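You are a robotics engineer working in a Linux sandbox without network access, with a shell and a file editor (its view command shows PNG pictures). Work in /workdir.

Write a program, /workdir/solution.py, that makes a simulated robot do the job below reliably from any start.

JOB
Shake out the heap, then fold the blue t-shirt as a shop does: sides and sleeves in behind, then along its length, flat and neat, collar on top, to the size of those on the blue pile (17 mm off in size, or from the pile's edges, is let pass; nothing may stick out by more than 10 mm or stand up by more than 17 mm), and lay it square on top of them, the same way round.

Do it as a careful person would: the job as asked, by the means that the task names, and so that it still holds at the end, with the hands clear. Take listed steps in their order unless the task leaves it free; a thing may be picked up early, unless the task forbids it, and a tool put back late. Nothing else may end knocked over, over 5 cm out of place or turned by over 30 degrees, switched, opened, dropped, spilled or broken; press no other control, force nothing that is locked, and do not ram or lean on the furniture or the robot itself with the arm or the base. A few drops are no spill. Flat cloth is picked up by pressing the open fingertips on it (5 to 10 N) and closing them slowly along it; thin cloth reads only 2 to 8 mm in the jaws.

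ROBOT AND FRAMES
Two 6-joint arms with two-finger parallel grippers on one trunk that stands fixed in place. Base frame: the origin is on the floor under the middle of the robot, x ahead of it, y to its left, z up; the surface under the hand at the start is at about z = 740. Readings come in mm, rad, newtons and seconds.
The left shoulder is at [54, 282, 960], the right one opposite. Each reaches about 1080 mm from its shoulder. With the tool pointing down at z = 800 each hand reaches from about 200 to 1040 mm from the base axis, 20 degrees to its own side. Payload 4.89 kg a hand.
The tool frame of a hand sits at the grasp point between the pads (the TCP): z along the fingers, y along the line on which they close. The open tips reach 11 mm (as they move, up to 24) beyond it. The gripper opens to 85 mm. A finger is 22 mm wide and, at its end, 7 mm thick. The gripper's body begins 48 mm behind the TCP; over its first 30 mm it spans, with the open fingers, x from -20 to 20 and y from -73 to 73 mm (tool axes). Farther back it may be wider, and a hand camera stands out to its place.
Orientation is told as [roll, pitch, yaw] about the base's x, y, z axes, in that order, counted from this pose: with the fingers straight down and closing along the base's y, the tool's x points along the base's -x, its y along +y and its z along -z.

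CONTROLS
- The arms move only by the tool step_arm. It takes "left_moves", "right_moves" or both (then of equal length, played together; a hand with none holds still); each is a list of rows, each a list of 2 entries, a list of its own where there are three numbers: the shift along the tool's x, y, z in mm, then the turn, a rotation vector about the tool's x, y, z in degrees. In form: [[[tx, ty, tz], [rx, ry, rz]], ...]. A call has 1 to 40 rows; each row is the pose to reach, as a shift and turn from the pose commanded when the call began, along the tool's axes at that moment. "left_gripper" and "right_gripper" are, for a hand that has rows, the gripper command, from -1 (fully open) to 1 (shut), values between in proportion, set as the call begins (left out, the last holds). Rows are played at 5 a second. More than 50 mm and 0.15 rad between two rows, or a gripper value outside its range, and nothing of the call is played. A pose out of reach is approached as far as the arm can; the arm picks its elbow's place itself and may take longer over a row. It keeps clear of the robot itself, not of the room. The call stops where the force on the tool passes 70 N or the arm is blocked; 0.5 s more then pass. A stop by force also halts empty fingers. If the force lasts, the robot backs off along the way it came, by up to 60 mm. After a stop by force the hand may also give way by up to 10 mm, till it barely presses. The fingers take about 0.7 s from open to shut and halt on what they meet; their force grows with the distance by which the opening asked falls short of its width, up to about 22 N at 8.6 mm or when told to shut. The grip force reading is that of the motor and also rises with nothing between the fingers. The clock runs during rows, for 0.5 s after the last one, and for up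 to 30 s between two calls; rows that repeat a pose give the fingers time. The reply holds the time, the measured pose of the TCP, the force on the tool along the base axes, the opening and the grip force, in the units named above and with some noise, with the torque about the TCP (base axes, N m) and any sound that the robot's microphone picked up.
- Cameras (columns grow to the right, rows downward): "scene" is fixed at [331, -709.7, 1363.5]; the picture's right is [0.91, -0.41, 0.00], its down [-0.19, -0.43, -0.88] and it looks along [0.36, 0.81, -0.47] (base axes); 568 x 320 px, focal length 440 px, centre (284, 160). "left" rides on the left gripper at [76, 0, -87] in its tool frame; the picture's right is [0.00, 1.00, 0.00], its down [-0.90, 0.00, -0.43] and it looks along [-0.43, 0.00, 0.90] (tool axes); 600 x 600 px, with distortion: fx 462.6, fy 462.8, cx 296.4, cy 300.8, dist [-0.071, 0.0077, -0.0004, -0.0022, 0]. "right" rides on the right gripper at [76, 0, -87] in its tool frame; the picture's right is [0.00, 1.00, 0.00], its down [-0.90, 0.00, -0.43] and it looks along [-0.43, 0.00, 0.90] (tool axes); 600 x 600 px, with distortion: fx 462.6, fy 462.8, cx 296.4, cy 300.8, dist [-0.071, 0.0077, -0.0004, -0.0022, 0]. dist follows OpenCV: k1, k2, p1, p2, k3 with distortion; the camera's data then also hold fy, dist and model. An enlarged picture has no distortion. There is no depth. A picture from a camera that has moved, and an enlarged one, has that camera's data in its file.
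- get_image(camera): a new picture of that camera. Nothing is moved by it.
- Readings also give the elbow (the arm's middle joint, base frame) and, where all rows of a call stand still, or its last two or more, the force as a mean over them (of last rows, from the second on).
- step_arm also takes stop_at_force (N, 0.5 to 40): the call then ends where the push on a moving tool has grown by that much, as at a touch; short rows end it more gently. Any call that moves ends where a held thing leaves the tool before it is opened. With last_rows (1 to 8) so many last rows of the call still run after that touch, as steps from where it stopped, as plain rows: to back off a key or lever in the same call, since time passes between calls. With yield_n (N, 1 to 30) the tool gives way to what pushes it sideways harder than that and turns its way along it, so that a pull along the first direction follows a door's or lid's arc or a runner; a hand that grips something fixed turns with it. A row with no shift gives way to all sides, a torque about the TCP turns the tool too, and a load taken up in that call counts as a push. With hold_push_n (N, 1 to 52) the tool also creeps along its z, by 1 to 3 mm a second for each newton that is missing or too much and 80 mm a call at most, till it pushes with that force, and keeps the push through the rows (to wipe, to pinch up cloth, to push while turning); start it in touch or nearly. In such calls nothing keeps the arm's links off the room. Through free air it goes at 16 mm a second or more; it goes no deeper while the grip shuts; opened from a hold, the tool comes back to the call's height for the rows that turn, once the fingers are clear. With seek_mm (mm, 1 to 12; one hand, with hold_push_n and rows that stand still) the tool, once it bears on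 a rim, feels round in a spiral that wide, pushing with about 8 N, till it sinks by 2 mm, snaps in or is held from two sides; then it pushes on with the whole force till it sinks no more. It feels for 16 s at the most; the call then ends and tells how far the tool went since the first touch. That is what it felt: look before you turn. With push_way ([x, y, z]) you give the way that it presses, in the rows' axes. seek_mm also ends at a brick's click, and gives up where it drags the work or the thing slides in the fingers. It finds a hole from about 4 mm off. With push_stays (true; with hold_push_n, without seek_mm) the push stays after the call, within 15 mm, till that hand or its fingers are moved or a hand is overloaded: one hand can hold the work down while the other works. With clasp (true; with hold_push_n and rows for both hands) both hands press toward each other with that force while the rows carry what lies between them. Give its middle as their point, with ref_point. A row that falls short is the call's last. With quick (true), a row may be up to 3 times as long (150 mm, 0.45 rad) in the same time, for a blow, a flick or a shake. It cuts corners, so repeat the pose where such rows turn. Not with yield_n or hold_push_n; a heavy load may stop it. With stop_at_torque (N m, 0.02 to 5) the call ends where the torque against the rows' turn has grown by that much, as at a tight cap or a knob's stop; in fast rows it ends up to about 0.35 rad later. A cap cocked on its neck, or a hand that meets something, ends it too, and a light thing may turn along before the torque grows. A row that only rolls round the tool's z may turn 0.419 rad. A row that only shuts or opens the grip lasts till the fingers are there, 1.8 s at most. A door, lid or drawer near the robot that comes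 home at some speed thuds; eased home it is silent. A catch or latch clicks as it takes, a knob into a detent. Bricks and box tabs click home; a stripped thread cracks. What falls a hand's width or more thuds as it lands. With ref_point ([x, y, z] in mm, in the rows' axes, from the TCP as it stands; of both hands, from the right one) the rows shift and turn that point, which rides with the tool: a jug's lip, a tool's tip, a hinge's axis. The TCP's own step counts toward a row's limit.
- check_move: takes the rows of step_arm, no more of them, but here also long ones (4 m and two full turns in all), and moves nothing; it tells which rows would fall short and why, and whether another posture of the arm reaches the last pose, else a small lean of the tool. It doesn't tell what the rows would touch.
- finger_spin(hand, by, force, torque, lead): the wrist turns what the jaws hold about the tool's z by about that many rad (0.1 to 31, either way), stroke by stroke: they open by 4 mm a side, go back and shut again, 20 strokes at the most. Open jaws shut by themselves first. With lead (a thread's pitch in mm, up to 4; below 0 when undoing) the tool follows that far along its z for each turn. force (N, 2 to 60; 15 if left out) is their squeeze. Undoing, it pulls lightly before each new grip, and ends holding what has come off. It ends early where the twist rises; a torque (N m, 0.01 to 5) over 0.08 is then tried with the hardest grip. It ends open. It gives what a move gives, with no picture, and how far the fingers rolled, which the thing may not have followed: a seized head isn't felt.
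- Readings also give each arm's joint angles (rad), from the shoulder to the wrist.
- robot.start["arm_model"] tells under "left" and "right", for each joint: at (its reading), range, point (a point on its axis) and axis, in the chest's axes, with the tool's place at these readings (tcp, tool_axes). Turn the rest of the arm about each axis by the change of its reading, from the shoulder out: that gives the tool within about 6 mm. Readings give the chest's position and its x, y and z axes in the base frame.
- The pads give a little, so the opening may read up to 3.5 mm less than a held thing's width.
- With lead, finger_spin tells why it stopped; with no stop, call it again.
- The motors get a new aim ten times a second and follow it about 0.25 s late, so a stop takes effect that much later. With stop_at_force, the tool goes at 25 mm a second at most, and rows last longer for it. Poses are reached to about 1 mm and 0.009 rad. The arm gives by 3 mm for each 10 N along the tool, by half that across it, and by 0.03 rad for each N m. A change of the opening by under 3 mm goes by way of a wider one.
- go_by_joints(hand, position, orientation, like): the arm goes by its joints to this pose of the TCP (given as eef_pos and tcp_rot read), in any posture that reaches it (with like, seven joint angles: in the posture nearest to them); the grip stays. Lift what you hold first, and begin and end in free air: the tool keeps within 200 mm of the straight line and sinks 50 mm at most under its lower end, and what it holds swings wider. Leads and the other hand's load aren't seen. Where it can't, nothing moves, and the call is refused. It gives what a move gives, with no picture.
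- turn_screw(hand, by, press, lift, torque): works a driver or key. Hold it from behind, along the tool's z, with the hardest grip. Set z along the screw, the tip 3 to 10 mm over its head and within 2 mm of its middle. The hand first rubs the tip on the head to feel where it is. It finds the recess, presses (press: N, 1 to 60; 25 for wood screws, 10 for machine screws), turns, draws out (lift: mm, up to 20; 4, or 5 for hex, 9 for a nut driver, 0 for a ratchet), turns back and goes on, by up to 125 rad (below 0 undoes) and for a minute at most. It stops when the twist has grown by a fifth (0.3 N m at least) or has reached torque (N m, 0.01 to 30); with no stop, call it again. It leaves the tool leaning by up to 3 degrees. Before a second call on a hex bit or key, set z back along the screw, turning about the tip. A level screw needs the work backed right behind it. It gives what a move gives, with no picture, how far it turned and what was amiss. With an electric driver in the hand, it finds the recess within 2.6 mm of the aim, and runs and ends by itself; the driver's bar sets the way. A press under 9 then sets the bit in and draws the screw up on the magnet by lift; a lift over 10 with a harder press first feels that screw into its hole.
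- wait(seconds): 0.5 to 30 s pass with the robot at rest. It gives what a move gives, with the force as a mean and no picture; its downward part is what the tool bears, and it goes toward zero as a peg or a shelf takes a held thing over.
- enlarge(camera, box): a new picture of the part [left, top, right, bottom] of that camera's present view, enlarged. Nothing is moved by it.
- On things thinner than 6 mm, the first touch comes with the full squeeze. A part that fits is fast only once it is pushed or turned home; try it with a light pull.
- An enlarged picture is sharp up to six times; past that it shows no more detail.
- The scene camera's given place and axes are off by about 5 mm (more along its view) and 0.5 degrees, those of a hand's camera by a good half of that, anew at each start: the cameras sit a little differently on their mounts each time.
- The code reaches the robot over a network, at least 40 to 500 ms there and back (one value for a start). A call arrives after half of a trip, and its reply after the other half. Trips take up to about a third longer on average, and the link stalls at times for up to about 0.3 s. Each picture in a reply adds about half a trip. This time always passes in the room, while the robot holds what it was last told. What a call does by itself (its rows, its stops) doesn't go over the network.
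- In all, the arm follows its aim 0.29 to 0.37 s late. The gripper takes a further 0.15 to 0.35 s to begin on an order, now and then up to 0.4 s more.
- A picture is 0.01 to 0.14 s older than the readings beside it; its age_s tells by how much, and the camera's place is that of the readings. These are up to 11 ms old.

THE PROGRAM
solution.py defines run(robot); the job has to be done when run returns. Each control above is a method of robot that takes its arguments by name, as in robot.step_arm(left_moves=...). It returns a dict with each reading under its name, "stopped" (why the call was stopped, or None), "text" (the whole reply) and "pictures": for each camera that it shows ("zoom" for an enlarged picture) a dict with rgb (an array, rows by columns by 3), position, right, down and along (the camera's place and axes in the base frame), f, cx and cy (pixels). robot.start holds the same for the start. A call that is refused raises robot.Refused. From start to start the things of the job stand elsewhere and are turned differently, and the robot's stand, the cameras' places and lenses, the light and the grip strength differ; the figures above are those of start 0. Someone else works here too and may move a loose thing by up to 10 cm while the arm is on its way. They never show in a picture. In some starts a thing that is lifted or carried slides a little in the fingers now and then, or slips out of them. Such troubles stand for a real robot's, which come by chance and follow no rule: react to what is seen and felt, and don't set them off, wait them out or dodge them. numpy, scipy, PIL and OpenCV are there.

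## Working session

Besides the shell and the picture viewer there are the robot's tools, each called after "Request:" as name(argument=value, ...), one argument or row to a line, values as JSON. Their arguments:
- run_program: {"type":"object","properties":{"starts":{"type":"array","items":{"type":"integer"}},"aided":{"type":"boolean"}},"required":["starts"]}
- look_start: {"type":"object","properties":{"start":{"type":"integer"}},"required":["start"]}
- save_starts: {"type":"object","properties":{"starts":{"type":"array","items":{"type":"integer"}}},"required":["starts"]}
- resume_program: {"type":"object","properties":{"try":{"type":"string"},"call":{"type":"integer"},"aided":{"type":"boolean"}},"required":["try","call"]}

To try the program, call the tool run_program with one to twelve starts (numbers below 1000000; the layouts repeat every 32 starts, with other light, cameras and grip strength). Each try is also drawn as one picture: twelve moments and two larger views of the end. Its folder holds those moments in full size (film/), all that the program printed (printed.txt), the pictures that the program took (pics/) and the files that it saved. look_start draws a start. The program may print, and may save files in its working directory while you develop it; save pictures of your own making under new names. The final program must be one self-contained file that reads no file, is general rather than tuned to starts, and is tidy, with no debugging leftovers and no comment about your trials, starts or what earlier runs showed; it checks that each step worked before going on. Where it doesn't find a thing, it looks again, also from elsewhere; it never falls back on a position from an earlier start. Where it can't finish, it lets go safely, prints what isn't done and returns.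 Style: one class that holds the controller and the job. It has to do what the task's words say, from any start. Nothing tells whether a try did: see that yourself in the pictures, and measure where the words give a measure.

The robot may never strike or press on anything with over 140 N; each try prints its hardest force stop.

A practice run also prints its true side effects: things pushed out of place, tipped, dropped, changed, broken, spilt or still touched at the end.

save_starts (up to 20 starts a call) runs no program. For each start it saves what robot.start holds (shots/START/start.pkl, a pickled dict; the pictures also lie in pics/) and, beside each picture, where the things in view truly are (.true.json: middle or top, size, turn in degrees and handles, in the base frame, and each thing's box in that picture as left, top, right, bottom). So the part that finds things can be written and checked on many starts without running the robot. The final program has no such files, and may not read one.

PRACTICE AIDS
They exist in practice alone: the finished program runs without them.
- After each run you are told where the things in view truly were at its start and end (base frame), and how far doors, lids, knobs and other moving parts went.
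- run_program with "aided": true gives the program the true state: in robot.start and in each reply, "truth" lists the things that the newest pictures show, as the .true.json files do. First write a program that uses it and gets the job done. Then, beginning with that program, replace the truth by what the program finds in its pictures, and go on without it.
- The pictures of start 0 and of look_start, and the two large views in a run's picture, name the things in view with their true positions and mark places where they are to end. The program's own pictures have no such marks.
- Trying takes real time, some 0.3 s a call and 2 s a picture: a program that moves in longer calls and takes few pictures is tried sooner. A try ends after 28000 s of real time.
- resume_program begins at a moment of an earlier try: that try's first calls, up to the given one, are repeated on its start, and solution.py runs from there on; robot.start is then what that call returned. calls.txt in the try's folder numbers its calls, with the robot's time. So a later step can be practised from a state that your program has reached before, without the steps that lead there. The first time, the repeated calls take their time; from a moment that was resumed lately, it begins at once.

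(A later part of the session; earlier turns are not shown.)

```bash
cd /workdir && sed -n 1,420p dev/main.py
```

```text
"""Shake out a t-shirt, fold it as a shop does and lay it on the pile.

Lengths are in mm, angles in rad. A hand's pose is [x, y, z, yaw, lean x, lean y]: the place of
the fingertips, the turn about the vertical, and the way and angle by which the tips point off it.
A frame is (origin, axis) on the table; the shirt's runs from the middle of the hem to the neck.
"""
from itertools import permutations, product

import cv2
import numpy as np
from scipy.spatial import cKDTree
from scipy.spatial.transform import Rotation

HANDS = ("left", "right")
SIDE = {"left": 1.0, "right": -1.0}
OTHER = {"left": "right", "right": "left"}
DOWN = np.diag([-1.0, 1.0, -1.0])
TIP = 24.0
TABLE = 740.0
MAP_ORIGIN, MAP_SHAPE = np.array([100.0, -1100.0]), (1000, 1900)

LENGTH, HALF_BODY = 425.0, 161.0
BODY = [(0, 0), (0, HALF_BODY), (235, HALF_BODY)]
SLEEVE = [(250, HALF_BODY), (238, 182), (316, 239), (368, 180), (381, HALF_BODY)]
YOKE = [(394, 130), (LENGTH, 56), (415, 28), (413, 0)]
CUFF = (305.0, 224.0)
PILE_LENGTH, PILE_WIDTH, PILE_HEIGHT = 222.0, 182.0, 41.0
LOGO_TO_MIDDLE, PRINT_TILT = (21.0, -2.0), 0.016

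# A packet that hangs from its fold grows longer, and wider at the hem, so it is folded a little smaller.
PACKET_LENGTH = 217.0
# Measures across the shirt are given at two stations: the hem and the shoulders.
STATIONS = (0.0, 380.0)
FIRST_FOLD, FOLDS_APART, STRIP_WIDTH = np.array([88.0, 101.0]), np.array([170.0, 190.0]), np.array([167.0, 186.0])
LEEWAYS = (0, 1, 3, 6, 12)


def vec(*values):
    return np.array(values, float)


def unit(v):
    return np.asarray(v, float) / max(np.linalg.norm(v), 1e-9)


def heading(angle):
    return vec(np.cos(angle), np.sin(angle))


def bearing(v):
    return float(np.arctan2(v[1], v[0]))


def wrap(angle):
    return (angle + np.pi) % (2 * np.pi) - np.pi


def normal(v):
    return vec(-v[1], v[0])


def to_table(frame, points):
    return frame[0] + np.asarray(points, float) @ np.array([frame[1], normal(frame[1])])


def to_frame(frame, points):
    return (points - frame[0]) @ np.array([frame[1], normal(frame[1])]).T


def mirrored(half):
    return np.vstack([np.array(half, float), np.array(half, float)[::-1] * (1, -1)])


def dotted(corners, gap=8.0):
    corners = np.array(corners, float)
    return np.vstack([np.linspace(a, b, int(np.linalg.norm(b - a) / gap) + 1, endpoint=False)
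                      for a, b in zip(corners, corners[1:])] + [corners[-1:]])


def disc(radius):
    return cv2.getStructuringElement(cv2.MORPH_ELLIPSE, (2 * radius + 1, 2 * radius + 1))


def cells(points):
    return np.round(np.asarray(points) - MAP_ORIGIN).astype(np.int32)


def sample(grid, points):
    index = np.clip(cells(points), 0, np.array(MAP_SHAPE) - 1)
    return grid[index[..., 0], index[..., 1]]


def region(points):
    return cv2.fillPoly(np.zeros(MAP_SHAPE, np.uint8), [np.ascontiguousarray(cells(points)[:, ::-1])], 1) > 0


def outlines(mask, least):
    mask = cv2.morphologyEx(mask.astype(np.uint8), cv2.MORPH_OPEN, disc(1))
    found = sorted(cv2.findContours(mask, cv2.RETR_EXTERNAL, cv2.CHAIN_APPROX_NONE)[0], key=cv2.contourArea)
    return [c[:, 0, ::-1] + MAP_ORIGIN for c in found[::-1] if cv2.contourArea(c) > least]


def pose(xy, height, yaw=0.0, lean=(0.0, 0.0)):
    return vec(xy[0], xy[1], TABLE + height, yaw, lean[0], lean[1])


def shifted(q, xy=(0.0, 0.0), height=0.0):
    return q + vec(xy[0], xy[1], height, 0, 0, 0)


def splay(span):
    """By how much two hands that far apart lean away from each other."""
    return float(np.interp(span, (140, 190), (0.15, 0)))


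def axes(q):
    return cv2.Rodrigues(vec(q[5], -q[4], 0))[0] @ cv2.Rodrigues(vec(0, 0, q[3]))[0] @ DOWN


def tcp(q):
    return q[:3] - TIP * axes(q)[:, 2]


class ShirtFolder:
    def __init__(self, robot):
        self.robot = robot
        self.state = robot.start
        self.base = {h: vec(*robot.start["chest position"]) + robot.start["arm_model"][h]["point"][0]
                     if "arm_model" in robot.start else vec(60, 420 * SIDE[h], 960) for h in HANDS}
        self.aim = {h: self.measured(h) for h in HANDS}
        self.random = np.random.default_rng(0)
        self.wood = self.pile = self.room = None
        self.known, self.blocked = np.zeros(MAP_SHAPE, bool), np.zeros(MAP_SHAPE, bool)
        self.seen_at = self.laid_in = None
        self.leeway = 0.0

    # ---------------------------------------------------------------- arms

    def measured(self, hand):
        frame = Rotation.from_euler("xyz", self.state[hand + "_tcp_rot"]).as_matrix() @ DOWN
        z = frame[:, 2]
        lean = unit(z[:2]) * np.arccos(np.clip(-z[2], -1, 1))
        upright = Rotation.from_rotvec([-lean[1], lean[0], 0]).as_matrix() @ frame
        joints = self.state[hand + "_joint angles"]
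        about = SIDE[hand] * (joints[6] - joints[0])
        yaw = about + wrap(bearing(-upright[:2, 0]) - about)
        return vec(*(vec(*self.state[hand + "_eef_pos"]) + TIP * z), yaw, *lean)

    def azimuth(self, hand, xy):
        """Direction of the arm's plane when its wrist is over that point."""
        d = vec(*xy[:2]) - self.base[hand][:2]
        return bearing(d) + SIDE[hand] * np.arcsin(min(1.0, 134 / np.linalg.norm(d)))

    def wrist(self, hand, q):
        """The two wrist joints in this pose, and the arm's outward and inward directions."""
        z = axes(q)[:, 2]
        outer = q[:3] - (242 + TIP) * z
        out = heading(self.azimuth(hand, outer))
        x, y = normal(out)
        inner = outer - 100 * unit(vec(-z[2] * y, z[2] * x, z[0] * y - z[1] * x))
        return outer, inner, vec(*out, 0), -SIDE[hand] * vec(x, y, 0)

    def stretch(self, hand, q):
        """Distance from shoulder to wrist in this pose; the arm is straight at 817."""
        _, inner, out, _ = self.wrist(hand, q)
        return float(np.hypot((inner - self.base[hand]) @ out, inner[2] - self.base[hand][2]))

    def upper_arm(self, hand, q):
        """Points along the shoulder and the upper arm in this pose."""
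        _, inner, out, inward = self.wrist(hand, q)
        base, far = self.base[hand], self.stretch(hand, q)
        rise = np.arctan2(inner[2] - base[2], (inner - base) @ out) + np.arccos(min(1.0, (far ** 2 + 26961) / (850 * far)))
        shoulder = base + 150 * inward
        return np.vstack([base, np.linspace(shoulder, shoulder + 425 * (np.cos(rise) * out + vec(0, 0, np.sin(rise))), 10)])

    def reachable(self, hand, q, other=None, way=None, spare=18.0):
        """The pose, leaned (along way, if given) till it is within reach and clear of the robot itself."""
        q, base = q.copy(), self.base[hand][:2]
        arm = self.upper_arm(OTHER[hand], self.parked(OTHER[hand]) if other is None else other)
        for _ in range(60):
            outer, inner, _, inward = self.wrist(hand, q)
            body = np.vstack([np.linspace(q[:3], outer, 7)[2:], inner, inner - 127 * inward, q[:3] + axes(q) @ vec(55, 0, -114)])
            gaps = (body[:, None] - arm).reshape(-1, 3)
            gap = gaps[np.linalg.norm(gaps, axis=1).argmin()]
            cramped = np.linalg.norm(outer[:2] - base) < np.interp(q[2] - TABLE, (40, 120), (284, 250)) + spare
            push = unit(q[:2] - base) * (float(self.stretch(hand, q) > 803 - spare) - cramped)
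            push = push - unit(gap[:2]) * (np.linalg.norm(gap) < 175 + spare / 2)
            if not push.any() or np.linalg.norm(q[4:]) > 1.15:
                break
            q[4:] += 0.02 * (unit(push) if way is None else way * np.sign(way @ push))
        return q

    def eased(self, poses, spare=18.0):
        alone = {h: self.reachable(h, q, spare=spare) for h, q in poses.items()}
        return {h: self.reachable(h, q, alone.get(OTHER[h], self.aim[OTHER[h]]), spare=spare) for h, q in alone.items()}

    def play(self, paths, grip=None, **options):
        """Plays rows of poses; False where the arms did not get through."""
        for first in range(0, len(next(iter(paths.values()))), 40):
            call = dict(options)
            for hand, path in paths.items():
                origin, frame = tcp(self.aim[hand]), axes(self.aim[hand])
                call[hand + "_moves"] = [[(frame.T @ (tcp(q) - origin)).tolist(),
                                          Rotation.from_matrix(frame.T @ axes(q)).as_rotvec(degrees=True).tolist()]
                                         for q in path[first:first + 40]]
                if grip is not None:
                    call[hand + "_gripper"] = float(np.clip(1 - grip / 42.5, -1, 1))
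            self.state = self.robot.step_arm(**call)
            goal = {h: path[first:first + 40][-1].copy() for h, path in paths.items()}
            pressing = "hold_push_n" in options
            short = not pressing and any(np.linalg.norm(goal[h][:3] - self.measured(h)[:3]) > 15 for h in paths)
            short = short or bool(self.state["stopped"])
            for hand in paths:
                self.aim[hand] = self.measured(hand) if short or pressing or "measured one" in self.state["text"] else goal[hand]
            self.heard(short)  #DBG
            if short:
                return False
        return True

    def between(self, ways, step):
        """Rows from the present aims through the waypoints, for all hands in step."""
        paths = {h: [self.aim[h]] for h in ways}
        for i, pace in enumerate(np.broadcast_to(step, len(next(iter(ways.values()))))):
            legs = {h: (paths[h][-1], ways[h][i]) for h in ways}
            rows = max(max(np.linalg.norm(tcp(b) - tcp(a)) / pace, (abs(b[3] - a[3]) + np.linalg.norm(b[4:] - a[4:])) / 0.14)
                       for a, b in legs.values())
            for hand, (a, b) in legs.items():
                paths[hand] += list(np.linspace(a, b, max(1, int(np.ceil(rows - 1e-6))) + 1)[1:])
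        return {h: path[1:] for h, path in paths.items()}

    def move(self, stages, step=46.0, grip=None, rest=0, **options):
        """stages: one {hand: pose} after the other. Where an arm falls short, it goes on with more lean."""
        hands = list(stages[0])
        paths = self.between({h: [stage[h] for stage in stages] for h in hands}, step)
        rows = [dict(zip(hands, row)) for row in zip(*paths.values())]
        for spare in (0, 40):
            eased = [self.eased(row, spare) for row in rows]
            paths = self.between({h: [row[h] for row in eased] for h in hands}, 48.0)
            if self.play({h: path + path[-1:] * rest for h, path in paths.items()}, grip, **options):
                return True
            if self.state["stopped"]:
                break
            rows = rows[np.argmin([sum(np.linalg.norm(row[h][:3] - self.aim[h][:3]) for h in hands) for row in rows]):]
        return False

    def stay(self, hands, rows, grip=None, **options):
        return self.play({h: [self.aim[h]] * rows for h in hands}, grip, **options)

    def offset(self, hands, xy=(0.0, 0.0), height=0.0):
        return {h: shifted(self.aim[h], xy, height) for h in hands}

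    def holding(self, hands=HANDS):
        return [h for h in hands if 0.8 < self.state[h + "_grip_width"] < 25]

    def parked(self, hand, aside=False):
        return pose((380, 820 * SIDE[hand]) if aside else (430, 500 * SIDE[hand]), 400)

    def grasp_pose(self, hand, xy, closing, prefer, partner=None, slack=0.0, height=0.0, lean=(0.0, 0.0)):
        """Fingertips on that point, closing about along that line, with fingers and camera clear of other things."""
        other = None if partner is None else self.reachable(OTHER[hand], pose(partner, 0))
        options = []
        for off in np.linspace(-slack, slack, 1 + 2 * int(np.ceil(slack / 0.3))):
            line = heading(bearing(closing) + off)
            fingers = to_table((xy, line), mirrored([(-25, 11), (25, 11)]))
            off_pile = (np.abs(to_frame(self.pile, fingers)) - vec(PILE_LENGTH, PILE_WIDTH) / 2).max(1).min()
            room = min(sample(self.room, fingers).min(), off_pile - 25) if height < PILE_HEIGHT else np.inf
            for yaw in bearing(line) + np.pi * np.arange(-2.5, 3):
                if abs(yaw - self.azimuth(hand, xy)) > 2.75 or room < -3:
                    continue
                q = self.reachable(hand, pose(xy, height, yaw, lean), other, normal(line), 8.0)
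                tilt = np.linalg.norm(q[4:])
                q[2] += 11 * np.sin(tilt)
                camera = q[:3] + axes(q) @ vec(100, 0, -99)
                if tilt < 0.85 and camera[2] - TABLE > (18 if sample(self.room, camera[:2]) > 20 else 52):
                    options.append((abs(yaw - prefer) + abs(off) + 2 * tilt + max(0, 12 - room) / 15, q))
        return min(options, key=lambda option: option[0])[1] if options else None

    def grasp_poses(self, points, closings, slack, height=0.0):
        """For the left and the right hand, in that order, cameras outward; None if one of them has no pose."""
        across = unit(points[0] - points[1])
        lean = splay(np.linalg.norm(points[0] - points[1])) * across
        poses = {h: self.grasp_pose(h, p, closing, bearing(across) - (1 + SIDE[h]) * np.pi / 2, partner, slack, height, -SIDE[h] * lean)
                 for h, p, closing, partner in zip(HANDS, points, closings, points[::-1])}
        return None if any(q is None for q in poses.values()) else poses

    def nearest_hand(self, *points):
        return min(HANDS, key=lambda h: max(np.linalg.norm(p - self.base[h][:2]) for p in points))

    # ---------------------------------------------------------------- eyes

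    @staticmethod
    def project(pic, points):
        d = points - np.float32(pic["position"])
        depth = np.maximum(d @ np.float32(pic["along"]), 1e-3)
        x, y = d @ np.float32(pic["right"]) / depth, d @ np.float32(pic["down"]) / depth
        k1, k2, p1, p2, _ = map(float, pic.get("dist", np.zeros(5)))
        r2 = np.minimum(x * x + y * y, 1.5)
        gain = 1 + k1 * r2 + k2 * r2 * r2
        u = x * gain + 2 * p1 * x * y + p2 * (r2 + 2 * x * x)
        v = y * gain + p1 * (r2 + 2 * y * y) + 2 * p2 * x * y
        return np.float32(pic["cx"] + pic["f"] * u), np.float32(pic["cy"] + pic.get("fy", pic["f"]) * v)

    def top_view(self, pic, height, fingers_open=True):
        """The picture on the plane at that height, a millimetre a cell; black where it shows nothing."""
        x, y = np.indices(MAP_SHAPE, np.float32) + np.float32(MAP_ORIGIN)[:, None, None]
        u, v = self.project(pic, np.stack([x, y, np.full_like(x, TABLE + height)], -1))
        clear = np.ones(pic["rgb"].shape[:2], np.uint8)
        finger = np.array([(0, 460), (84, 366), (150, 366), (162, 440), (125, 600), (0, 600)])
        cv2.fillPoly(clear, [finger, finger * (-1, 1) + (596, 0)], 0)
        clear[350:] *= fingers_open
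        clear[[0, -1]] = clear[:, [0, -1]] = 0
        return cv2.remap(np.maximum(pic["rgb"], 1), u, v, cv2.INTER_LINEAR) * cv2.remap(clear, u, v, cv2.INTER_NEAREST)[..., None]

    @staticmethod
    def is_blue(view):
        r, g, b = np.moveaxis(view.astype(np.float32), -1, 0)
        return (b > 1.15 * r + 3) & (b > 1.04 * g)

    @staticmethod
    def tint(view):
        r, g, b = np.moveaxis(np.log(cv2.blur(view, (3, 3)).astype(np.float32) + 4), -1, 0)
        return np.stack([r - g, g - b], -1)

    def is_wood(self, view):
        redder, yellower = np.moveaxis(self.tint(view) - self.wood, -1, 0)
        return (np.abs(redder + yellower) < 0.42) & (np.abs(redder - yellower) < 0.17) & (view[..., 0] > 0)

    def is_print(self, view, inside):
        """The white of the print, within a stretch of blue cloth."""
        red = view[..., 0].astype(np.float32)
        inside = cv2.erode(inside.astype(np.uint8), disc(5)) > 0
        return inside & (red > 1.45 * np.median(red[inside]) + 35) if inside.any() else inside

    def view_pose(self, hand, xy, distance):
        """Camera over the point; from aslant where the arm does not reach so far."""
        ray, lean = vec(-0.23, 0, 0.973), vec(-0.23, 0)
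        for _ in range(60):
            q = pose(xy, 0, 0, lean)
            q[:3] -= axes(q) @ (distance * ray + vec(76, 0, -87 - TIP))
            if self.stretch(hand, q) < 785:
                break
            lean = lean + 0.02 * unit(vec(*xy) - self.base[hand][:2])
        return q

    def picture(self, hand):
        return self.robot.get_image(camera=hand)["pictures"][hand]

    def look(self, xy, distance, hand=None):
        hand = hand or self.nearest_hand(vec(*xy) - (0, 150))
        goal = {h: self.view_pose(h, xy, distance) if h == hand else self.parked(h) for h in HANDS}
        if not self.move([goal], grip=85, rest=1):
            self.move([self.offset(HANDS, height=40), {h: self.parked(h) for h in HANDS}, goal], grip=85, rest=1)
        return self.picture(hand)

    def pile_in(self, view):
        """Frames (middle, toward the collar) of the folded, printed shirts in a top view."""
        found = []
        for outline in outlines(self.is_blue(view), 20000):
            white = cv2.morphologyEx(self.is_print(view, region(outline)).astype(np.uint8), cv2.MORPH_CLOSE, disc(1))
            points = np.argwhere(white) + MAP_ORIGIN
            if len(points) < 3000:
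                continue
            cover = cv2.filter2D(white.astype(np.float32), -1, disc(27).astype(np.float32))
            logo = vec(*np.unravel_index(cover.argmax(), MAP_SHAPE)) + MAP_ORIGIN
            for _ in range(3):
                logo = points[np.linalg.norm(points - logo, axis=1) < 30].mean(0)
            reach = np.linalg.norm(points - logo, axis=1)
            words = points[(reach > 31) & (reach < 95)]
            if len(words) < 1500:
                continue
            across = np.linalg.eigh(np.cov(words.T))[1][:, 0]
            axis = heading(bearing(across * np.sign(across @ (logo - words.mean(0)))) - PRINT_TILT)
            frame = (to_table((logo, axis), LOGO_TO_MIDDLE), axis)
            rim = dotted(mirrored([(-135, 0), (-135, 115), (135, 115), (135, 0)]))
            if sample(self.is_blue(view), to_table(frame, rim)).mean() < 0.45:
                found.append(frame)
        return found

    def pile_cover(self, pic, height, margin):
        """What the pile hides of the plane at that height."""
        corners = to_table(self.pile, mirrored([(-112 - margin, 93 + margin), (122 + margin, 93 + margin)]))
        eye = vec(*pic["position"])
        cast = eye[:2] + (corners - eye[:2]) * (eye[2] - TABLE - height) / (eye[2] - TABLE - PILE_HEIGHT)
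        return region(cv2.convexHull(np.float32(np.vstack([corners, cast])))[:, 0])

    def chart(self, pic, view, height):
        """Enters what the view shows in the map of the free table; gives the outlines of loose blue cloth."""
        cloth = outlines(self.is_blue(view) & ~self.pile_cover(pic, height, 6), 4000)
        light = cv2.GaussianBlur(np.log(view.astype(np.float32) + 8), (0, 0), 2)
        edges = np.hypot(cv2.Sobel(light, -1, 1, 0), cv2.Sobel(light, -1, 0, 1)).max(-1) > 0.22
        parts = cv2.connectedComponents(np.uint8(edges | ~self.is_wood(view)))[1]
        seen = cv2.erode(np.uint8(view[..., 0] > 0), disc(8)) > 0
        self.known |= seen
        for outline in cloth:
            seen &= cv2.dilate(np.uint8(region(outline)), disc(22)) == 0
        self.blocked[seen] = ((parts > 0) & (np.bincount(parts.ravel())[parts] > 500))[seen]
        free = self.known & ~self.blocked & ~region(to_table(self.pile, mirrored([(-112, 95), (122, 95)])))
        parts = cv2.connectedComponents(cv2.morphologyEx(np.uint8(free), cv2.MORPH_OPEN, disc(12)))[1]
        free = np.uint8(parts == np.bincount(parts[parts > 0], minlength=2).argmax())
        self.room = cv2.distanceTransform(free, cv2.DIST_L2, 5) - cv2.distanceTransform(1 - free, cv2.DIST_L2, 5)
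        return cloth

    def on_table(self, cloth):
        return next((outline for outline in cloth if sample(self.room, outline).max() > -60), None)

    def survey(self, spots):
        """Finds the pile, the shirt and the free part of the table."""
        self.move([{h: self.view_pose(h, xy, 720) for h, xy in zip(HANDS, spots)}], grip=85, rest=1)
        pics = [self.picture(h) for h in HANDS]
        piles = [(np.linalg.norm(frame[0] - pic["position"][:2]), frame)
                 for pic in pics for frame in self.pile_in(self.top_view(pic, PILE_HEIGHT - 3))]
        if not piles:
            return False
        self.pile = min(piles, key=lambda pile: pile[0])[1]
        views = [self.top_view(pic, 4) for pic in pics]
        around = to_table(self.pile, dotted(mirrored([(-140, 0), (-140, 135), (160, 135), (160, 0)]), 3))
        self.wood = np.median(np.vstack([sample(self.tint(view), around)[sample(view[..., 0], around) > 0] for view in views]), 0)
        self.blocked[:] = self.known[:] = False
        cloth = [outline for pic, view in zip(pics, views) for outline in self.chart(pic, view, 4)]
        shirt = self.on_table(sorted(cloth, key=len, reverse=True))
```

```bash
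cd /workdir && sed -n 420,840p dev/main.py
```

```text
        shirt = self.on_table(sorted(cloth, key=len, reverse=True))
        self.seen_at = None if shirt is None else shirt.mean(0)
        self.show_survey(views, self.room > 0)  #DBG
        return True

    def find_shirt(self, distance=650, height=4):
        """Top view and outline of the whole shirt."""
        for attempt in range(6):
            if self.seen_at is None:
                self.find_pile()
                continue
            pic = self.look(self.seen_at, distance)
            view = self.top_view(pic, height)
            on_pile = sample(view, to_table(self.pile, dotted(mirrored([(-85, 0), (-85, 70), (75, 70), (75, 0)]))))
            if self.is_wood(on_pile[None]).mean() > 0.15 and attempt < 3:
                self.find_pile()
                continue
            outline = self.on_table(self.chart(pic, view, height))
            if outline is None:
                self.seen_at = None
                continue
            unseen = cv2.dilate(np.uint8(view[..., 0] == 0), disc(3))
            self.seen_at = (outline.min(0) + outline.max(0)) / 2
            self.show_view(view, outline)  #DBG
            if sample(unseen, outline).sum() < 15 or attempt > 2:
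                return view, outline
            distance = min(distance + 90, 760)
        raise RuntimeError("the shirt is not to be seen on the table")

    def find_pile(self):
        for spots in (((490, 250), (490, -400)), ((560, 450), (560, -100)), ((640, 50), (600, -600))):
            if self.survey(spots):
                return
        raise RuntimeError("the blue pile is not to be seen")

    # ---------------------------------------------------------------- where to lay the shirt

    def best_frame(self, shape, holds, about):
        """The frame in which the shape lies clear of all things and the hands reach their holds (u, v, reach)."""
        origins = np.argwhere(self.room[::8, ::8] > -12) * 8 + MAP_ORIGIN
        origins = origins[origins[:, 0] < 850]
        rim = dotted(shape, 35)
        best = (np.inf, None)
        for angle in np.radians(np.arange(-24, 25, 4)):
            turned = (vec(0, 0), heading(about + angle))
            clear = sample(self.room, origins[:, None] + to_table(turned, np.vstack([rim, (rim[::3] + rim.mean(0)) / 2])))
            cost = 2 * np.maximum(-clear.min(1), 0) + 0.4 * (np.maximum(35 - clear, 0) ** 2).mean(1) + 16 * abs(angle)
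            for u, v, reach in holds:
                ends = sorted(to_table(turned, [(u, v), (u, -v)]), key=lambda p: -p[1])
                for hand, end in zip(HANDS, ends):
                    own, other = (np.linalg.norm(origins + end - self.base[h][:2], axis=1) for h in (hand, OTHER[hand]))
                    cost += (np.maximum(own - reach, 0) / 40) ** 2 + np.maximum(own - reach - 115, 0)
                    cost += (np.maximum(340 - other, 0) / 35) ** 2 + (np.maximum(260 - own, 0) / 30) ** 2
            frame, cost = (origins[cost.argmin()], turned[1]), cost.min()
            for u, v, _ in holds * int(cost < best[0]):
                ends = sorted(to_table(frame, [(u, v), (u, -v)]), key=lambda p: -p[1])
                cost += 15 * max(q[4:] @ q[4:] for q in self.abreast(np.mean(ends, 0), frame[1], v, 0).values())
            if cost < best[0]:
                best = (cost, frame)
        return best[1]

    def folding_spot(self):
        """Where the open shirt has room, its collar toward the robot."""
        shirt = mirrored([(-24, 0), (-24, HALF_BODY), (225, HALF_BODY), (238, 195), (285, 245), (325, 255), (390, 130), (404, 56), (404, 0)])
        return self.best_frame(shirt, [(5, 68, 880), (395, 68, 880), (385, 145, 880), (-30, 145, 920)], np.pi)

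    def passing_spot(self):
        """Where the shirt can be laid by its hem, to be taken by its shoulders next."""
        shirt = mirrored([(5, 0), (5, HALF_BODY), (235, HALF_BODY), (270, 205), (350, 205), (390, 130), (404, 56), (404, 0)])
        return self.best_frame(shirt, [(30, 145, 900), (385, 145, 880), (450, 145, 900)], np.pi)

    def open_spot(self):
        """Where there is room for the shirt held by its cuffs, which end at u = 355."""
        return self.best_frame(mirrored([(20, 0), (20, 185), (260, 200), (300, 262), (380, 262), (380, 0)]),
                               [(355, 230, 880), (50, 145, 880)], 0.0)

    # ---------------------------------------------------------------- the shirt's shape

    @staticmethod
    def settle(tree, frame, model):
        """Moves the frame till the model's points lie on the outline; gives their distances too."""
        for within in np.geomspace(40, 6, 25):
            points = to_table(frame, model)
            gaps, index = tree.query(points)
            weight = 1 / (1 + (gaps / within) ** 2) ** 2
            here, there = np.average(points, 0, weight), np.average(tree.data[index], 0, weight)
            a, b = points - here, tree.data[index] - there
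            angle = np.arctan2(weight @ (a[:, 0] * b[:, 1] - a[:, 1] * b[:, 0]), weight @ (a * b).sum(1))
            frame = (to_table((there, heading(angle)), frame[0] - here), heading(bearing(frame[1]) + angle))
        return frame, tree.query(to_table(frame, model))[0]

    def recognise(self, outline):
        """("flat", frame) for a shirt lying open, ("hem", frame) if just its hem end does, else (None, None)."""
        tree, inside = cKDTree(outline), region(outline)
        hem_end = dotted(mirrored([(0, 0), (0, HALF_BODY), (110, HALF_BODY)])[[2, 1, 4, 3]])
        sides = np.vstack([dotted(BODY[1:]), dotted(BODY[1:]) * (1, -1)])
        hem, yoke = dotted([(0, -150), (0, 150)]), dotted(mirrored(YOKE))
        corners = cv2.approxPolyDP(np.float32(outline), 9, True)[:, 0].astype(float)
        flats, hems = [(0, None)], [(0, None)]
        for skip in (1, 2, 3):
            for a, b in zip(corners, np.roll(corners, -skip, 0)):
                if not 150 < np.linalg.norm(b - a) < 350:
                    continue
                axis = normal(unit(b - a))
                axis *= np.sign(axis @ (outline.mean(0) - a))
                cut = to_table((a, axis), dotted([(60, -400), (60, 400)], 2))
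                cut = cut[sample(inside, cut)]
                if len(cut) < 130:
                    continue
                frame, gaps = self.settle(tree, (cut.mean(0) - 60 * axis, axis), hem_end)
                beside = sample(inside, to_table(frame, mirrored([(20, 190), (50, 190), (80, 190)])))
                hems.append(((gaps < 9).mean() - beside.mean(), frame))
                frame, gaps = self.settle(tree, frame, np.vstack([sides, hem, yoke]))
                flats.append((min((gaps[:len(sides)] < 10).mean(), (gaps[-len(yoke):] < 14).mean() + 0.15,
                                  (gaps[len(sides):-len(yoke)] < 35).mean()), frame))
        flat, hem = max(flats, key=lambda f: f[0]), max(hems, key=lambda f: f[0])
        self.note("fit", flat[0], hem[0])  #DBG
        return ("flat", flat[1]) if flat[0] > 0.75 else ("hem", hem[1]) if hem[0] > 0.78 else (None, None)

    def as_laid(self, outline):
        """The frame of a shirt that lies at full length where it was laid, though its sides curl in; else None."""
        u, v = to_frame(self.laid_in, outline).T
        if np.ptp(u) < 385 or abs(u.min()) > 60 or np.ptp(v[u < u.min() + 80]) < 230:
            return None
        hem = np.nanmedian([self.edge(outline, self.laid_in, line, False) for line in range(-100, 101, 25)])
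        return to_table(self.laid_in, (hem, v.mean())), self.laid_in[1]

    def toward_neck(self, outline, frame):
        """The frame turned to pass midway between the collar's two points, which stand out of the outline."""
        top = np.float32(np.nan_to_num([self.edge(outline, frame, v, True, 2) for v in range(-120, 121, 2)]))
        proud = (cv2.GaussianBlur(top, (0, 0), 1.2) - cv2.GaussianBlur(top, (0, 0), 5)).ravel()
        middles = np.arange(-12, 13)
        v = 2 * middles[(proud[middles + 34] + proud[middles + 86]).argmax()]
        self.note("neck at", v)  #DBG
        return frame[0], unit(to_table(frame, (LENGTH, v)) - frame[0])

    def find_yoke(self, outline, guess):
        """The shirt's frame as its collar and shoulders alone give it, if they lie about where guessed."""
        tree, yoke = cKDTree(outline), dotted(mirrored(YOKE), 5)
        best = (0.7, None)
        for shift in (-90, -60, -30, 0, 30):
            frame, gaps = self.settle(tree, (to_table(guess, (shift, 0)), guess[1]), yoke)
            score = (gaps[np.abs(yoke[:, 1]) < 85] < 8).mean()
            u, v = to_frame(guess, to_table(frame, (LENGTH, 0)))
            if score > best[0] and -110 < u - LENGTH < 55 and abs(v) < 50 and frame[1] @ guess[1] > 0.95:
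                best = (score, frame)
        self.note("yoke", best[0], best[1] and to_frame(guess, to_table(best[1], (LENGTH, 0))), best[1] and np.degrees(wrap(bearing(best[1][1]) - bearing(guess[1]))))  #DBG
        return best[1]

    @staticmethod
    def edge(outline, frame, v, upper, band=8):
        """How far along the frame the outline begins (or, if upper, ends) on the line at v."""
        u, side = to_frame(frame, outline).T
        u = u[np.abs(side - v) < band]
        if not len(u):
            return np.nan
        return np.median(u[u > u.max() - band * 2]) if upper else np.median(u[u < u.min() + band * 2])

    def border(self, outline, frame, side, last):
        """That side's edge as a line: its v at the STATIONS, and how far the cloth strays from it."""
        u = np.arange(20.0, last, 12.0)
        v = np.nan_to_num([self.edge(outline, (frame[0], normal(frame[1])), -station, side > 0, 6) for station in u])
        line = np.polyfit(u, v, 1)
        return np.polyval(line, STATIONS), np.abs(v - np.polyval(line, u)).max()

    def centred(self, outline, frame, last):
        """The frame midway between both side edges, the widths at the STATIONS, and how far the edges stray."""
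        (first, stray), (second, other_stray) = (self.border(outline, frame, side, last) for side in (1, -1))
        near, far = to_table(frame, np.stack([STATIONS, (first + second) / 2], 1))
        return (near, unit(far - near)), first - second, max(stray, other_stray)

    @staticmethod
    def cuff(outline, frame, side):
        """The outermost point of that sleeve: u, and its distance from the middle."""
        local = to_frame(frame, outline) * (1, side)
        return local[(local[:, 1] - 1000 * (np.abs(local[:, 0] - 295) > 75)).argmax()]

    def flaws(self, outline, frame):
        """The area that shows of the smaller sleeve, and by how much the hem or the sides are out of line."""
        u, v = to_frame(frame, outline).T
        inside = to_frame(frame, np.argwhere(region(outline)) + MAP_ORIGIN)
        areas = [np.sum(side * inside[:, 1] > HALF_BODY + 4) for side in (1, -1)]
        reach = [np.max(side * v[(u > 255) & (u < 365)], initial=0) for side in (1, -1)]  #DBG
        hem = [self.edge(outline, frame, line, False) for line in range(-145, 146, 29)]
        sides = np.abs(v[(u > 20) & (u < 215)]) - HALF_BODY
        yoke = [self.edge(outline, frame, line, True) for line in (-130, -95, -56, 0, 56, 95, 130)]  #DBG
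        self.note("sleeves", areas, reach, "hem", np.round(hem), "sides", sides.min(), sides.max(), "yoke", np.round(yoke))  #DBG
        return min(areas), max(np.nan_to_num(np.abs(hem), nan=99).max(), sides.max(), -sides.min() - 9)

    @staticmethod
    def within(outline, tip):
        """The place to pinch that point of the outline."""
        inside = np.argwhere(region(outline)) + MAP_ORIGIN
        return tip + 13 * unit(inside[np.linalg.norm(inside - tip, axis=1) < 25].mean(0) - tip)

    @staticmethod
    def tips(outline):
        """Corners that stick out: (place to pinch, way into the cloth, sharpness)."""
        inside = np.argwhere(region(outline)[::2, ::2]) * 2 + MAP_ORIGIN
        points = outline[::3]
        near = cKDTree(inside).query_ball_point(points, 32)
        sharp = 0.5 - np.array([len(n) for n in near]) * 4 / (np.pi * 32 ** 2)
        found = []
        for i in np.argsort(-sharp):
            if sharp[i] > 0.08 and all(np.linalg.norm(points[i] - tip[0]) > 45 for tip in found):
                inward = unit(inside[near[i]].mean(0) - points[i])
                found.append((points[i] + 14 * inward, inward, sharp[i]))
        return found

    # ---------------------------------------------------------------- handling cloth

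    def still_there(self, hand, view, height):
        """Whether what lies under the hovering hand is as it was in that top view."""
        now = self.top_view(self.picture(hand), height, fingers_open=False)
        near = region(self.aim[hand][:2] + [50 * heading(a) for a in np.arange(0, 6.2, 0.4)])
        gone, come = ((self.is_blue(a) & self.is_wood(b))[near].mean() for a, b in ((view, now), (now, view)))
        self.note("changed", hand, gone, come)  #DBG
        return gone < 0.25 and come < 0.4

    def close_on_cloth(self, hands, inward):
        """Presses the open fingertips down and shuts them; a jaw that does not bite hard is shut anew.

        The finger that rests on the cloth drags it along as it shuts. Sliding inward first gives it that much slack.
        """
        for _ in range(4):
            self.stay(hands, 2, hold_push_n=6)
            if all(self.state[h + "_ft_force"][2] > 2.5 for h in hands):
                break
        if inward is not None:
            closing = {h: axes(self.aim[h])[:2, 1] for h in hands}
            slide = {h: way * np.sign(way @ inward) * (self.state[h + "_grip_width"] / 2 - 1) for h, way in closing.items()}
            self.play({h: [shifted(self.aim[h], slide[h] * share) for share in (0.5, 1)] for h in hands}, hold_push_n=6)
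            self.log("slid")  #DBG
        self.stay(hands, 1, grip=0, hold_push_n=6)
        self.log("pinched")  #DBG
        for _ in range(2):
            weak = [h for h in self.holding(hands) if self.state[h + "_finger_force"] < 12]
            if weak:
                self.stay(weak, 1, grip=max(self.state[h + "_grip_width"] for h in weak) + 3.5, hold_push_n=6)
                self.stay(weak, 1, grip=0, hold_push_n=6)
                self.log("pinched anew")  #DBG

    def pinch(self, targets, view, opening=36.0, aside=False, inward=None):
        """Takes the cloth at these poses, if it still lies there; lets go again unless every hand holds."""
        hands = list(targets)
        above = {h: shifted(targets[h], height=130) if h in targets else self.parked(h, aside) for h in HANDS}
        if aside:
            self.move([{h: self.parked(h, h not in targets) for h in HANDS}])
        if not self.move([above], grip=opening, rest=1):
            return False
        if not all(self.still_there(h, view, q[2] - TABLE + 4) for h, q in targets.items()):
            return False
        empty = hands
        for wider in (0, 14):
            down = [{h: shifted(targets[h], height=z) for h in empty} for z in (52, 4)]
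            if not self.move(down, step=[46, 12], grip=opening + wider):
                break
            self.close_on_cloth(empty, inward)
            empty = [h for h in hands if h not in self.holding()]
            if not empty:
                return True
        self.release(hands, opening)
        return False

    def release(self, hands, opening=36.0, onward=(0.0, 0.0)):
        """Opens the jaws, brushes the pinched edge flat in the way onward and draws the fingers out lengthwise."""
        self.stay(hands, 1, grip=opening)
        brushed = self.offset(hands, onward, 3)
        self.move([{h: shifted(q, height=up) - vec(*back * axes(q)[:, 2], 0, 0, 0) for h, q in brushed.items()}
                   for back, up in ((0, 0), (30, 0), (60, 45))], step=[10, 20, 46])
        self.come_free(hands)

    def clings(self, hand):
        """Whether cloth shows at the open fingertips."""
        blue = self.is_blue(self.picture(hand)["rgb"])[335:470]
        self.note("clings", hand, blue[:, 60:200].sum(), blue[:, -200:-60].sum())  #DBG
        return max(blue[:, 60:200].sum(), blue[:, -200:-60].sum()) > 400

    def come_free(self, hands):
        """Raises the open fingers till they show against the room beyond the table, and shakes off cloth that clings."""
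        x, y = np.mean([self.aim[h][:2] for h in hands], 0)
        half = np.clip(self.span() / 2 - 20, 105, 200) * (len(hands) - 1)
        raised = {h: pose((np.clip(x, 500, 600), y + SIDE[h] * half), 260, 0, (0.6, 0)) for h in hands}
        for _ in range(4):
            self.move([raised], grip=85)
            caught = [h for h in hands if self.clings(h)]
            if not caught:
                return
            self.unhook(caught)

    def unhook(self, hands):
        pass

    def carry(self, stages, **options):
        """A move with cloth in the jaws; False if it was cut short or the cloth was lost."""
        return self.move(stages, grip=0, **options) and len(self.holding(stages[0])) == len(stages[0])

    def shake(self, hands):
        low, high = self.offset(hands, height=-45), self.offset(hands, height=20)
        rows = {h: [high[h], low[h], high[h], low[h], self.aim[h], self.aim[h]] for h in hands}
        return self.play(rows, 0, quick=True) and len(self.holding(hands)) == len(hands)

    def abreast(self, middle, way, half, height):
        """Both hands side by side across that way, the jaws closing along it."""
        across = normal(way) * np.sign(way[0])
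        poses = {}
        for hand in HANDS:
            xy, yaw = middle + SIDE[hand] * half * across, bearing(across) - np.pi / 2
            yaw = min((yaw + turn for turn in (-np.pi / 2, np.pi / 2)),
                      key=lambda a: abs(a - self.aim[hand][3]) + 10 * (abs(a - self.azimuth(hand, xy)) > 2.9))
            poses[hand] = pose(xy, height, yaw, -SIDE[hand] * splay(2 * half) * across)
        return self.eased(poses)

    def span(self):
        return float(np.linalg.norm(self.aim["left"][:2] - self.aim["right"][:2]))

    def hoist(self, hands, middle, height):
        """Lifts the cloth off the table, moving in over its middle so that it is not dragged."""
        inward = middle - np.mean([self.aim[h][:2] for h in hands], 0)
        return [self.eased(self.offset(hands, inward * share, height * rise)) for share, rise in ((0.35, 0.35), (0.9, 0.85))]

    def tauten(self, most, slack):
        """Draws the hands apart till the cloth between them pulls, and gives a little back."""
        across = unit(self.aim["left"][:2] - self.aim["right"][:2])
        self.carry([{h: shifted(self.aim[h], SIDE[h] * across * max(1, most - self.span()) / 2) for h in HANDS}], stop_at_force=2.5)
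        self.log(f"taut {self.span():.0f}")  #DBG
        return self.carry([{h: shifted(self.aim[h], -SIDE[h] * across * slack / 2) for h in HANDS}])

    def drape(self, end, way, hang, short=0.0, hem_first=False):
        """Lays the cloth that hangs from both hands flat behind them; the hands stop that short of end.

        A hem is let come to rest clear of the table, so that it lands trailing and is not tucked under.
        """
        half = self.span() / 2
        back, up, rest = (45, 30, 3) if hem_first else (35, 8, 0)
        if not self.carry([self.abreast(end - way * (hang + back), way, half, hang + up)], rest=rest):
            return False
        stages = [self.abreast(end - way * (hang * (1 - share) - slack + 10), way, half, hang * (1 - share) + slack - 15)
                  for share, slack in ((0.05, 22), (0.3, 28), (0.6, 26), (0.88, 14))]
        end = end - way * short
        free = sample(self.room, to_table((end, way), [(25, half), (25, -half)])).min() > 0
        if not self.carry(stages + [self.abreast(end, way, half, 10 if free or way[0] < 0 else 45)], step=[30, 40, 46, 46, 25]):
            return False
        self.log("laid")  #DBG
        self.release(HANDS)
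        self.seen_at = end - way * hang / 2
        return True

    def put_down(self):
        """Lays whatever the hands still hold in a line over the free table, and opens them."""
        frame = self.open_spot()
        held = self.holding()
        self.log("put down")  #DBG
        self.seen_at, self.laid_in = to_table(frame, (190, 0)), None
        if len(held) == 2:
            half = self.span() / 2
            self.move([self.abreast(to_table(frame, (u, 0)), frame[1], half, z) for u, z in ((100, 300), (330, 15))], grip=0)
        elif held:
            hand, other = held[0], OTHER[held[0]]
            start, end = to_table(frame, [(200, -SIDE[hand] * 150), (200, SIDE[hand] * 215)])
            if self.stretch(hand, self.reachable(hand, pose(start, 540))) > 790:
                start = to_table(frame, (200, 0))
            yaw = self.aim[hand][3]
            top = self.reachable(hand, shifted(self.aim[hand], height=TABLE + 540 - self.aim[hand][2]))
            self.move([{other: shifted(self.aim[other], height=60)}], grip=50)
            self.move([{hand: top, other: self.parked(other, aside=True)}])
            self.carry([{hand: self.reachable(hand, pose(start, 540, yaw))}])
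            self.shake([hand])
            self.carry([{hand: self.reachable(hand, q)} for q in (pose(start, 490, yaw), pose(end, 25, yaw))])
        self.release(held or HANDS, 50)

    # ---------------------------------------------------------------- shaking out

    def open_by_points(self, view, outline, targets):
        """Takes the cloth at two places, draws it taut between them, shakes it and lays it down."""
        frame = self.open_spot()
        if not self.pinch(targets, view, 40):
            return
        self.laid_in = None
        top = self.abreast(to_table(frame, (100, 0)), frame[1], max(80.0, self.span() / 2 - 20), 520)
        done = self.carry(self.hoist(HANDS, outline.mean(0), 520) + [top])
        for _ in range(2):
            done = done and self.tauten(500, 20) and self.shake(HANDS)
        if not (done and self.drape(to_table(frame, (355, 0)), frame[1], 325)):
            self.put_down()

    def open_by_tips(self, view, outline, vary):
        """Opens the shirt by two far corners of its outline."""
        tips, pairs = self.tips(outline), []
        for a, b in permutations(tips, 2):
            gap = a[0] - b[0]
            if np.linalg.norm(gap) > 160 and gap[1] > 0.45 * np.linalg.norm(gap):
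                pairs.append((min(gap[1], 300) + 500 * (a[2] + b[2]) + vary * self.random.uniform(0, 150), a, b))
        for _, a, b in sorted(pairs, key=lambda pair: -pair[0]):
            targets = self.grasp_poses([a[0], b[0]], [normal(a[1]), normal(b[1])], 0.3)
            if targets:
                self.open_by_points(view, outline, targets)
                return True
        return False

    def open_by_cuffs(self, view, outline, frame):
        """Opens a shirt whose sleeves hang down along its sides."""
        u, v = to_frame(frame, outline).T
        cuffs = [outline[(side * v - 0.3 * u - 1000 * (np.abs(u - 285) > 45)).argmax()] for side in (1, -1)]
        places = sorted((self.within(outline, cuff) for cuff in cuffs), key=lambda p: -p[1])
        targets = self.grasp_poses(places, [frame[1]] * 2, 0.9) if abs(frame[1][0]) > 0.5 else None
        if targets:
            self.open_by_points(view, outline, targets)
        return bool(targets)

    def open_by_corners(self, view, outline):
        """Opens the shirt by two square corners that have a straight edge as long as the hem between them."""
        tree = cKDTree(outline)
        for (a, into_a, sharp_a), (b, into_b, sharp_b) in permutations(self.tips(outline), 2):
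            along = unit(a - b)
            square = min(sharp_a, sharp_b) > 0.14 and all(0.28 < c < 0.93 for c in (-into_a @ along, into_b @ along))
            straight = tree.query(dotted([a - 14 * into_a, b - 14 * into_b]))[0].max() < 17
            if along[1] > 0.3 and 248 < np.linalg.norm(a - b) < 305 and square and straight:
                targets = self.grasp_poses([a, b], [normal(along)] * 2, 0.9)
                if targets:
                    self.open_by_edge(view, outline, targets, self.passing_spot(), 6, short=25)
```

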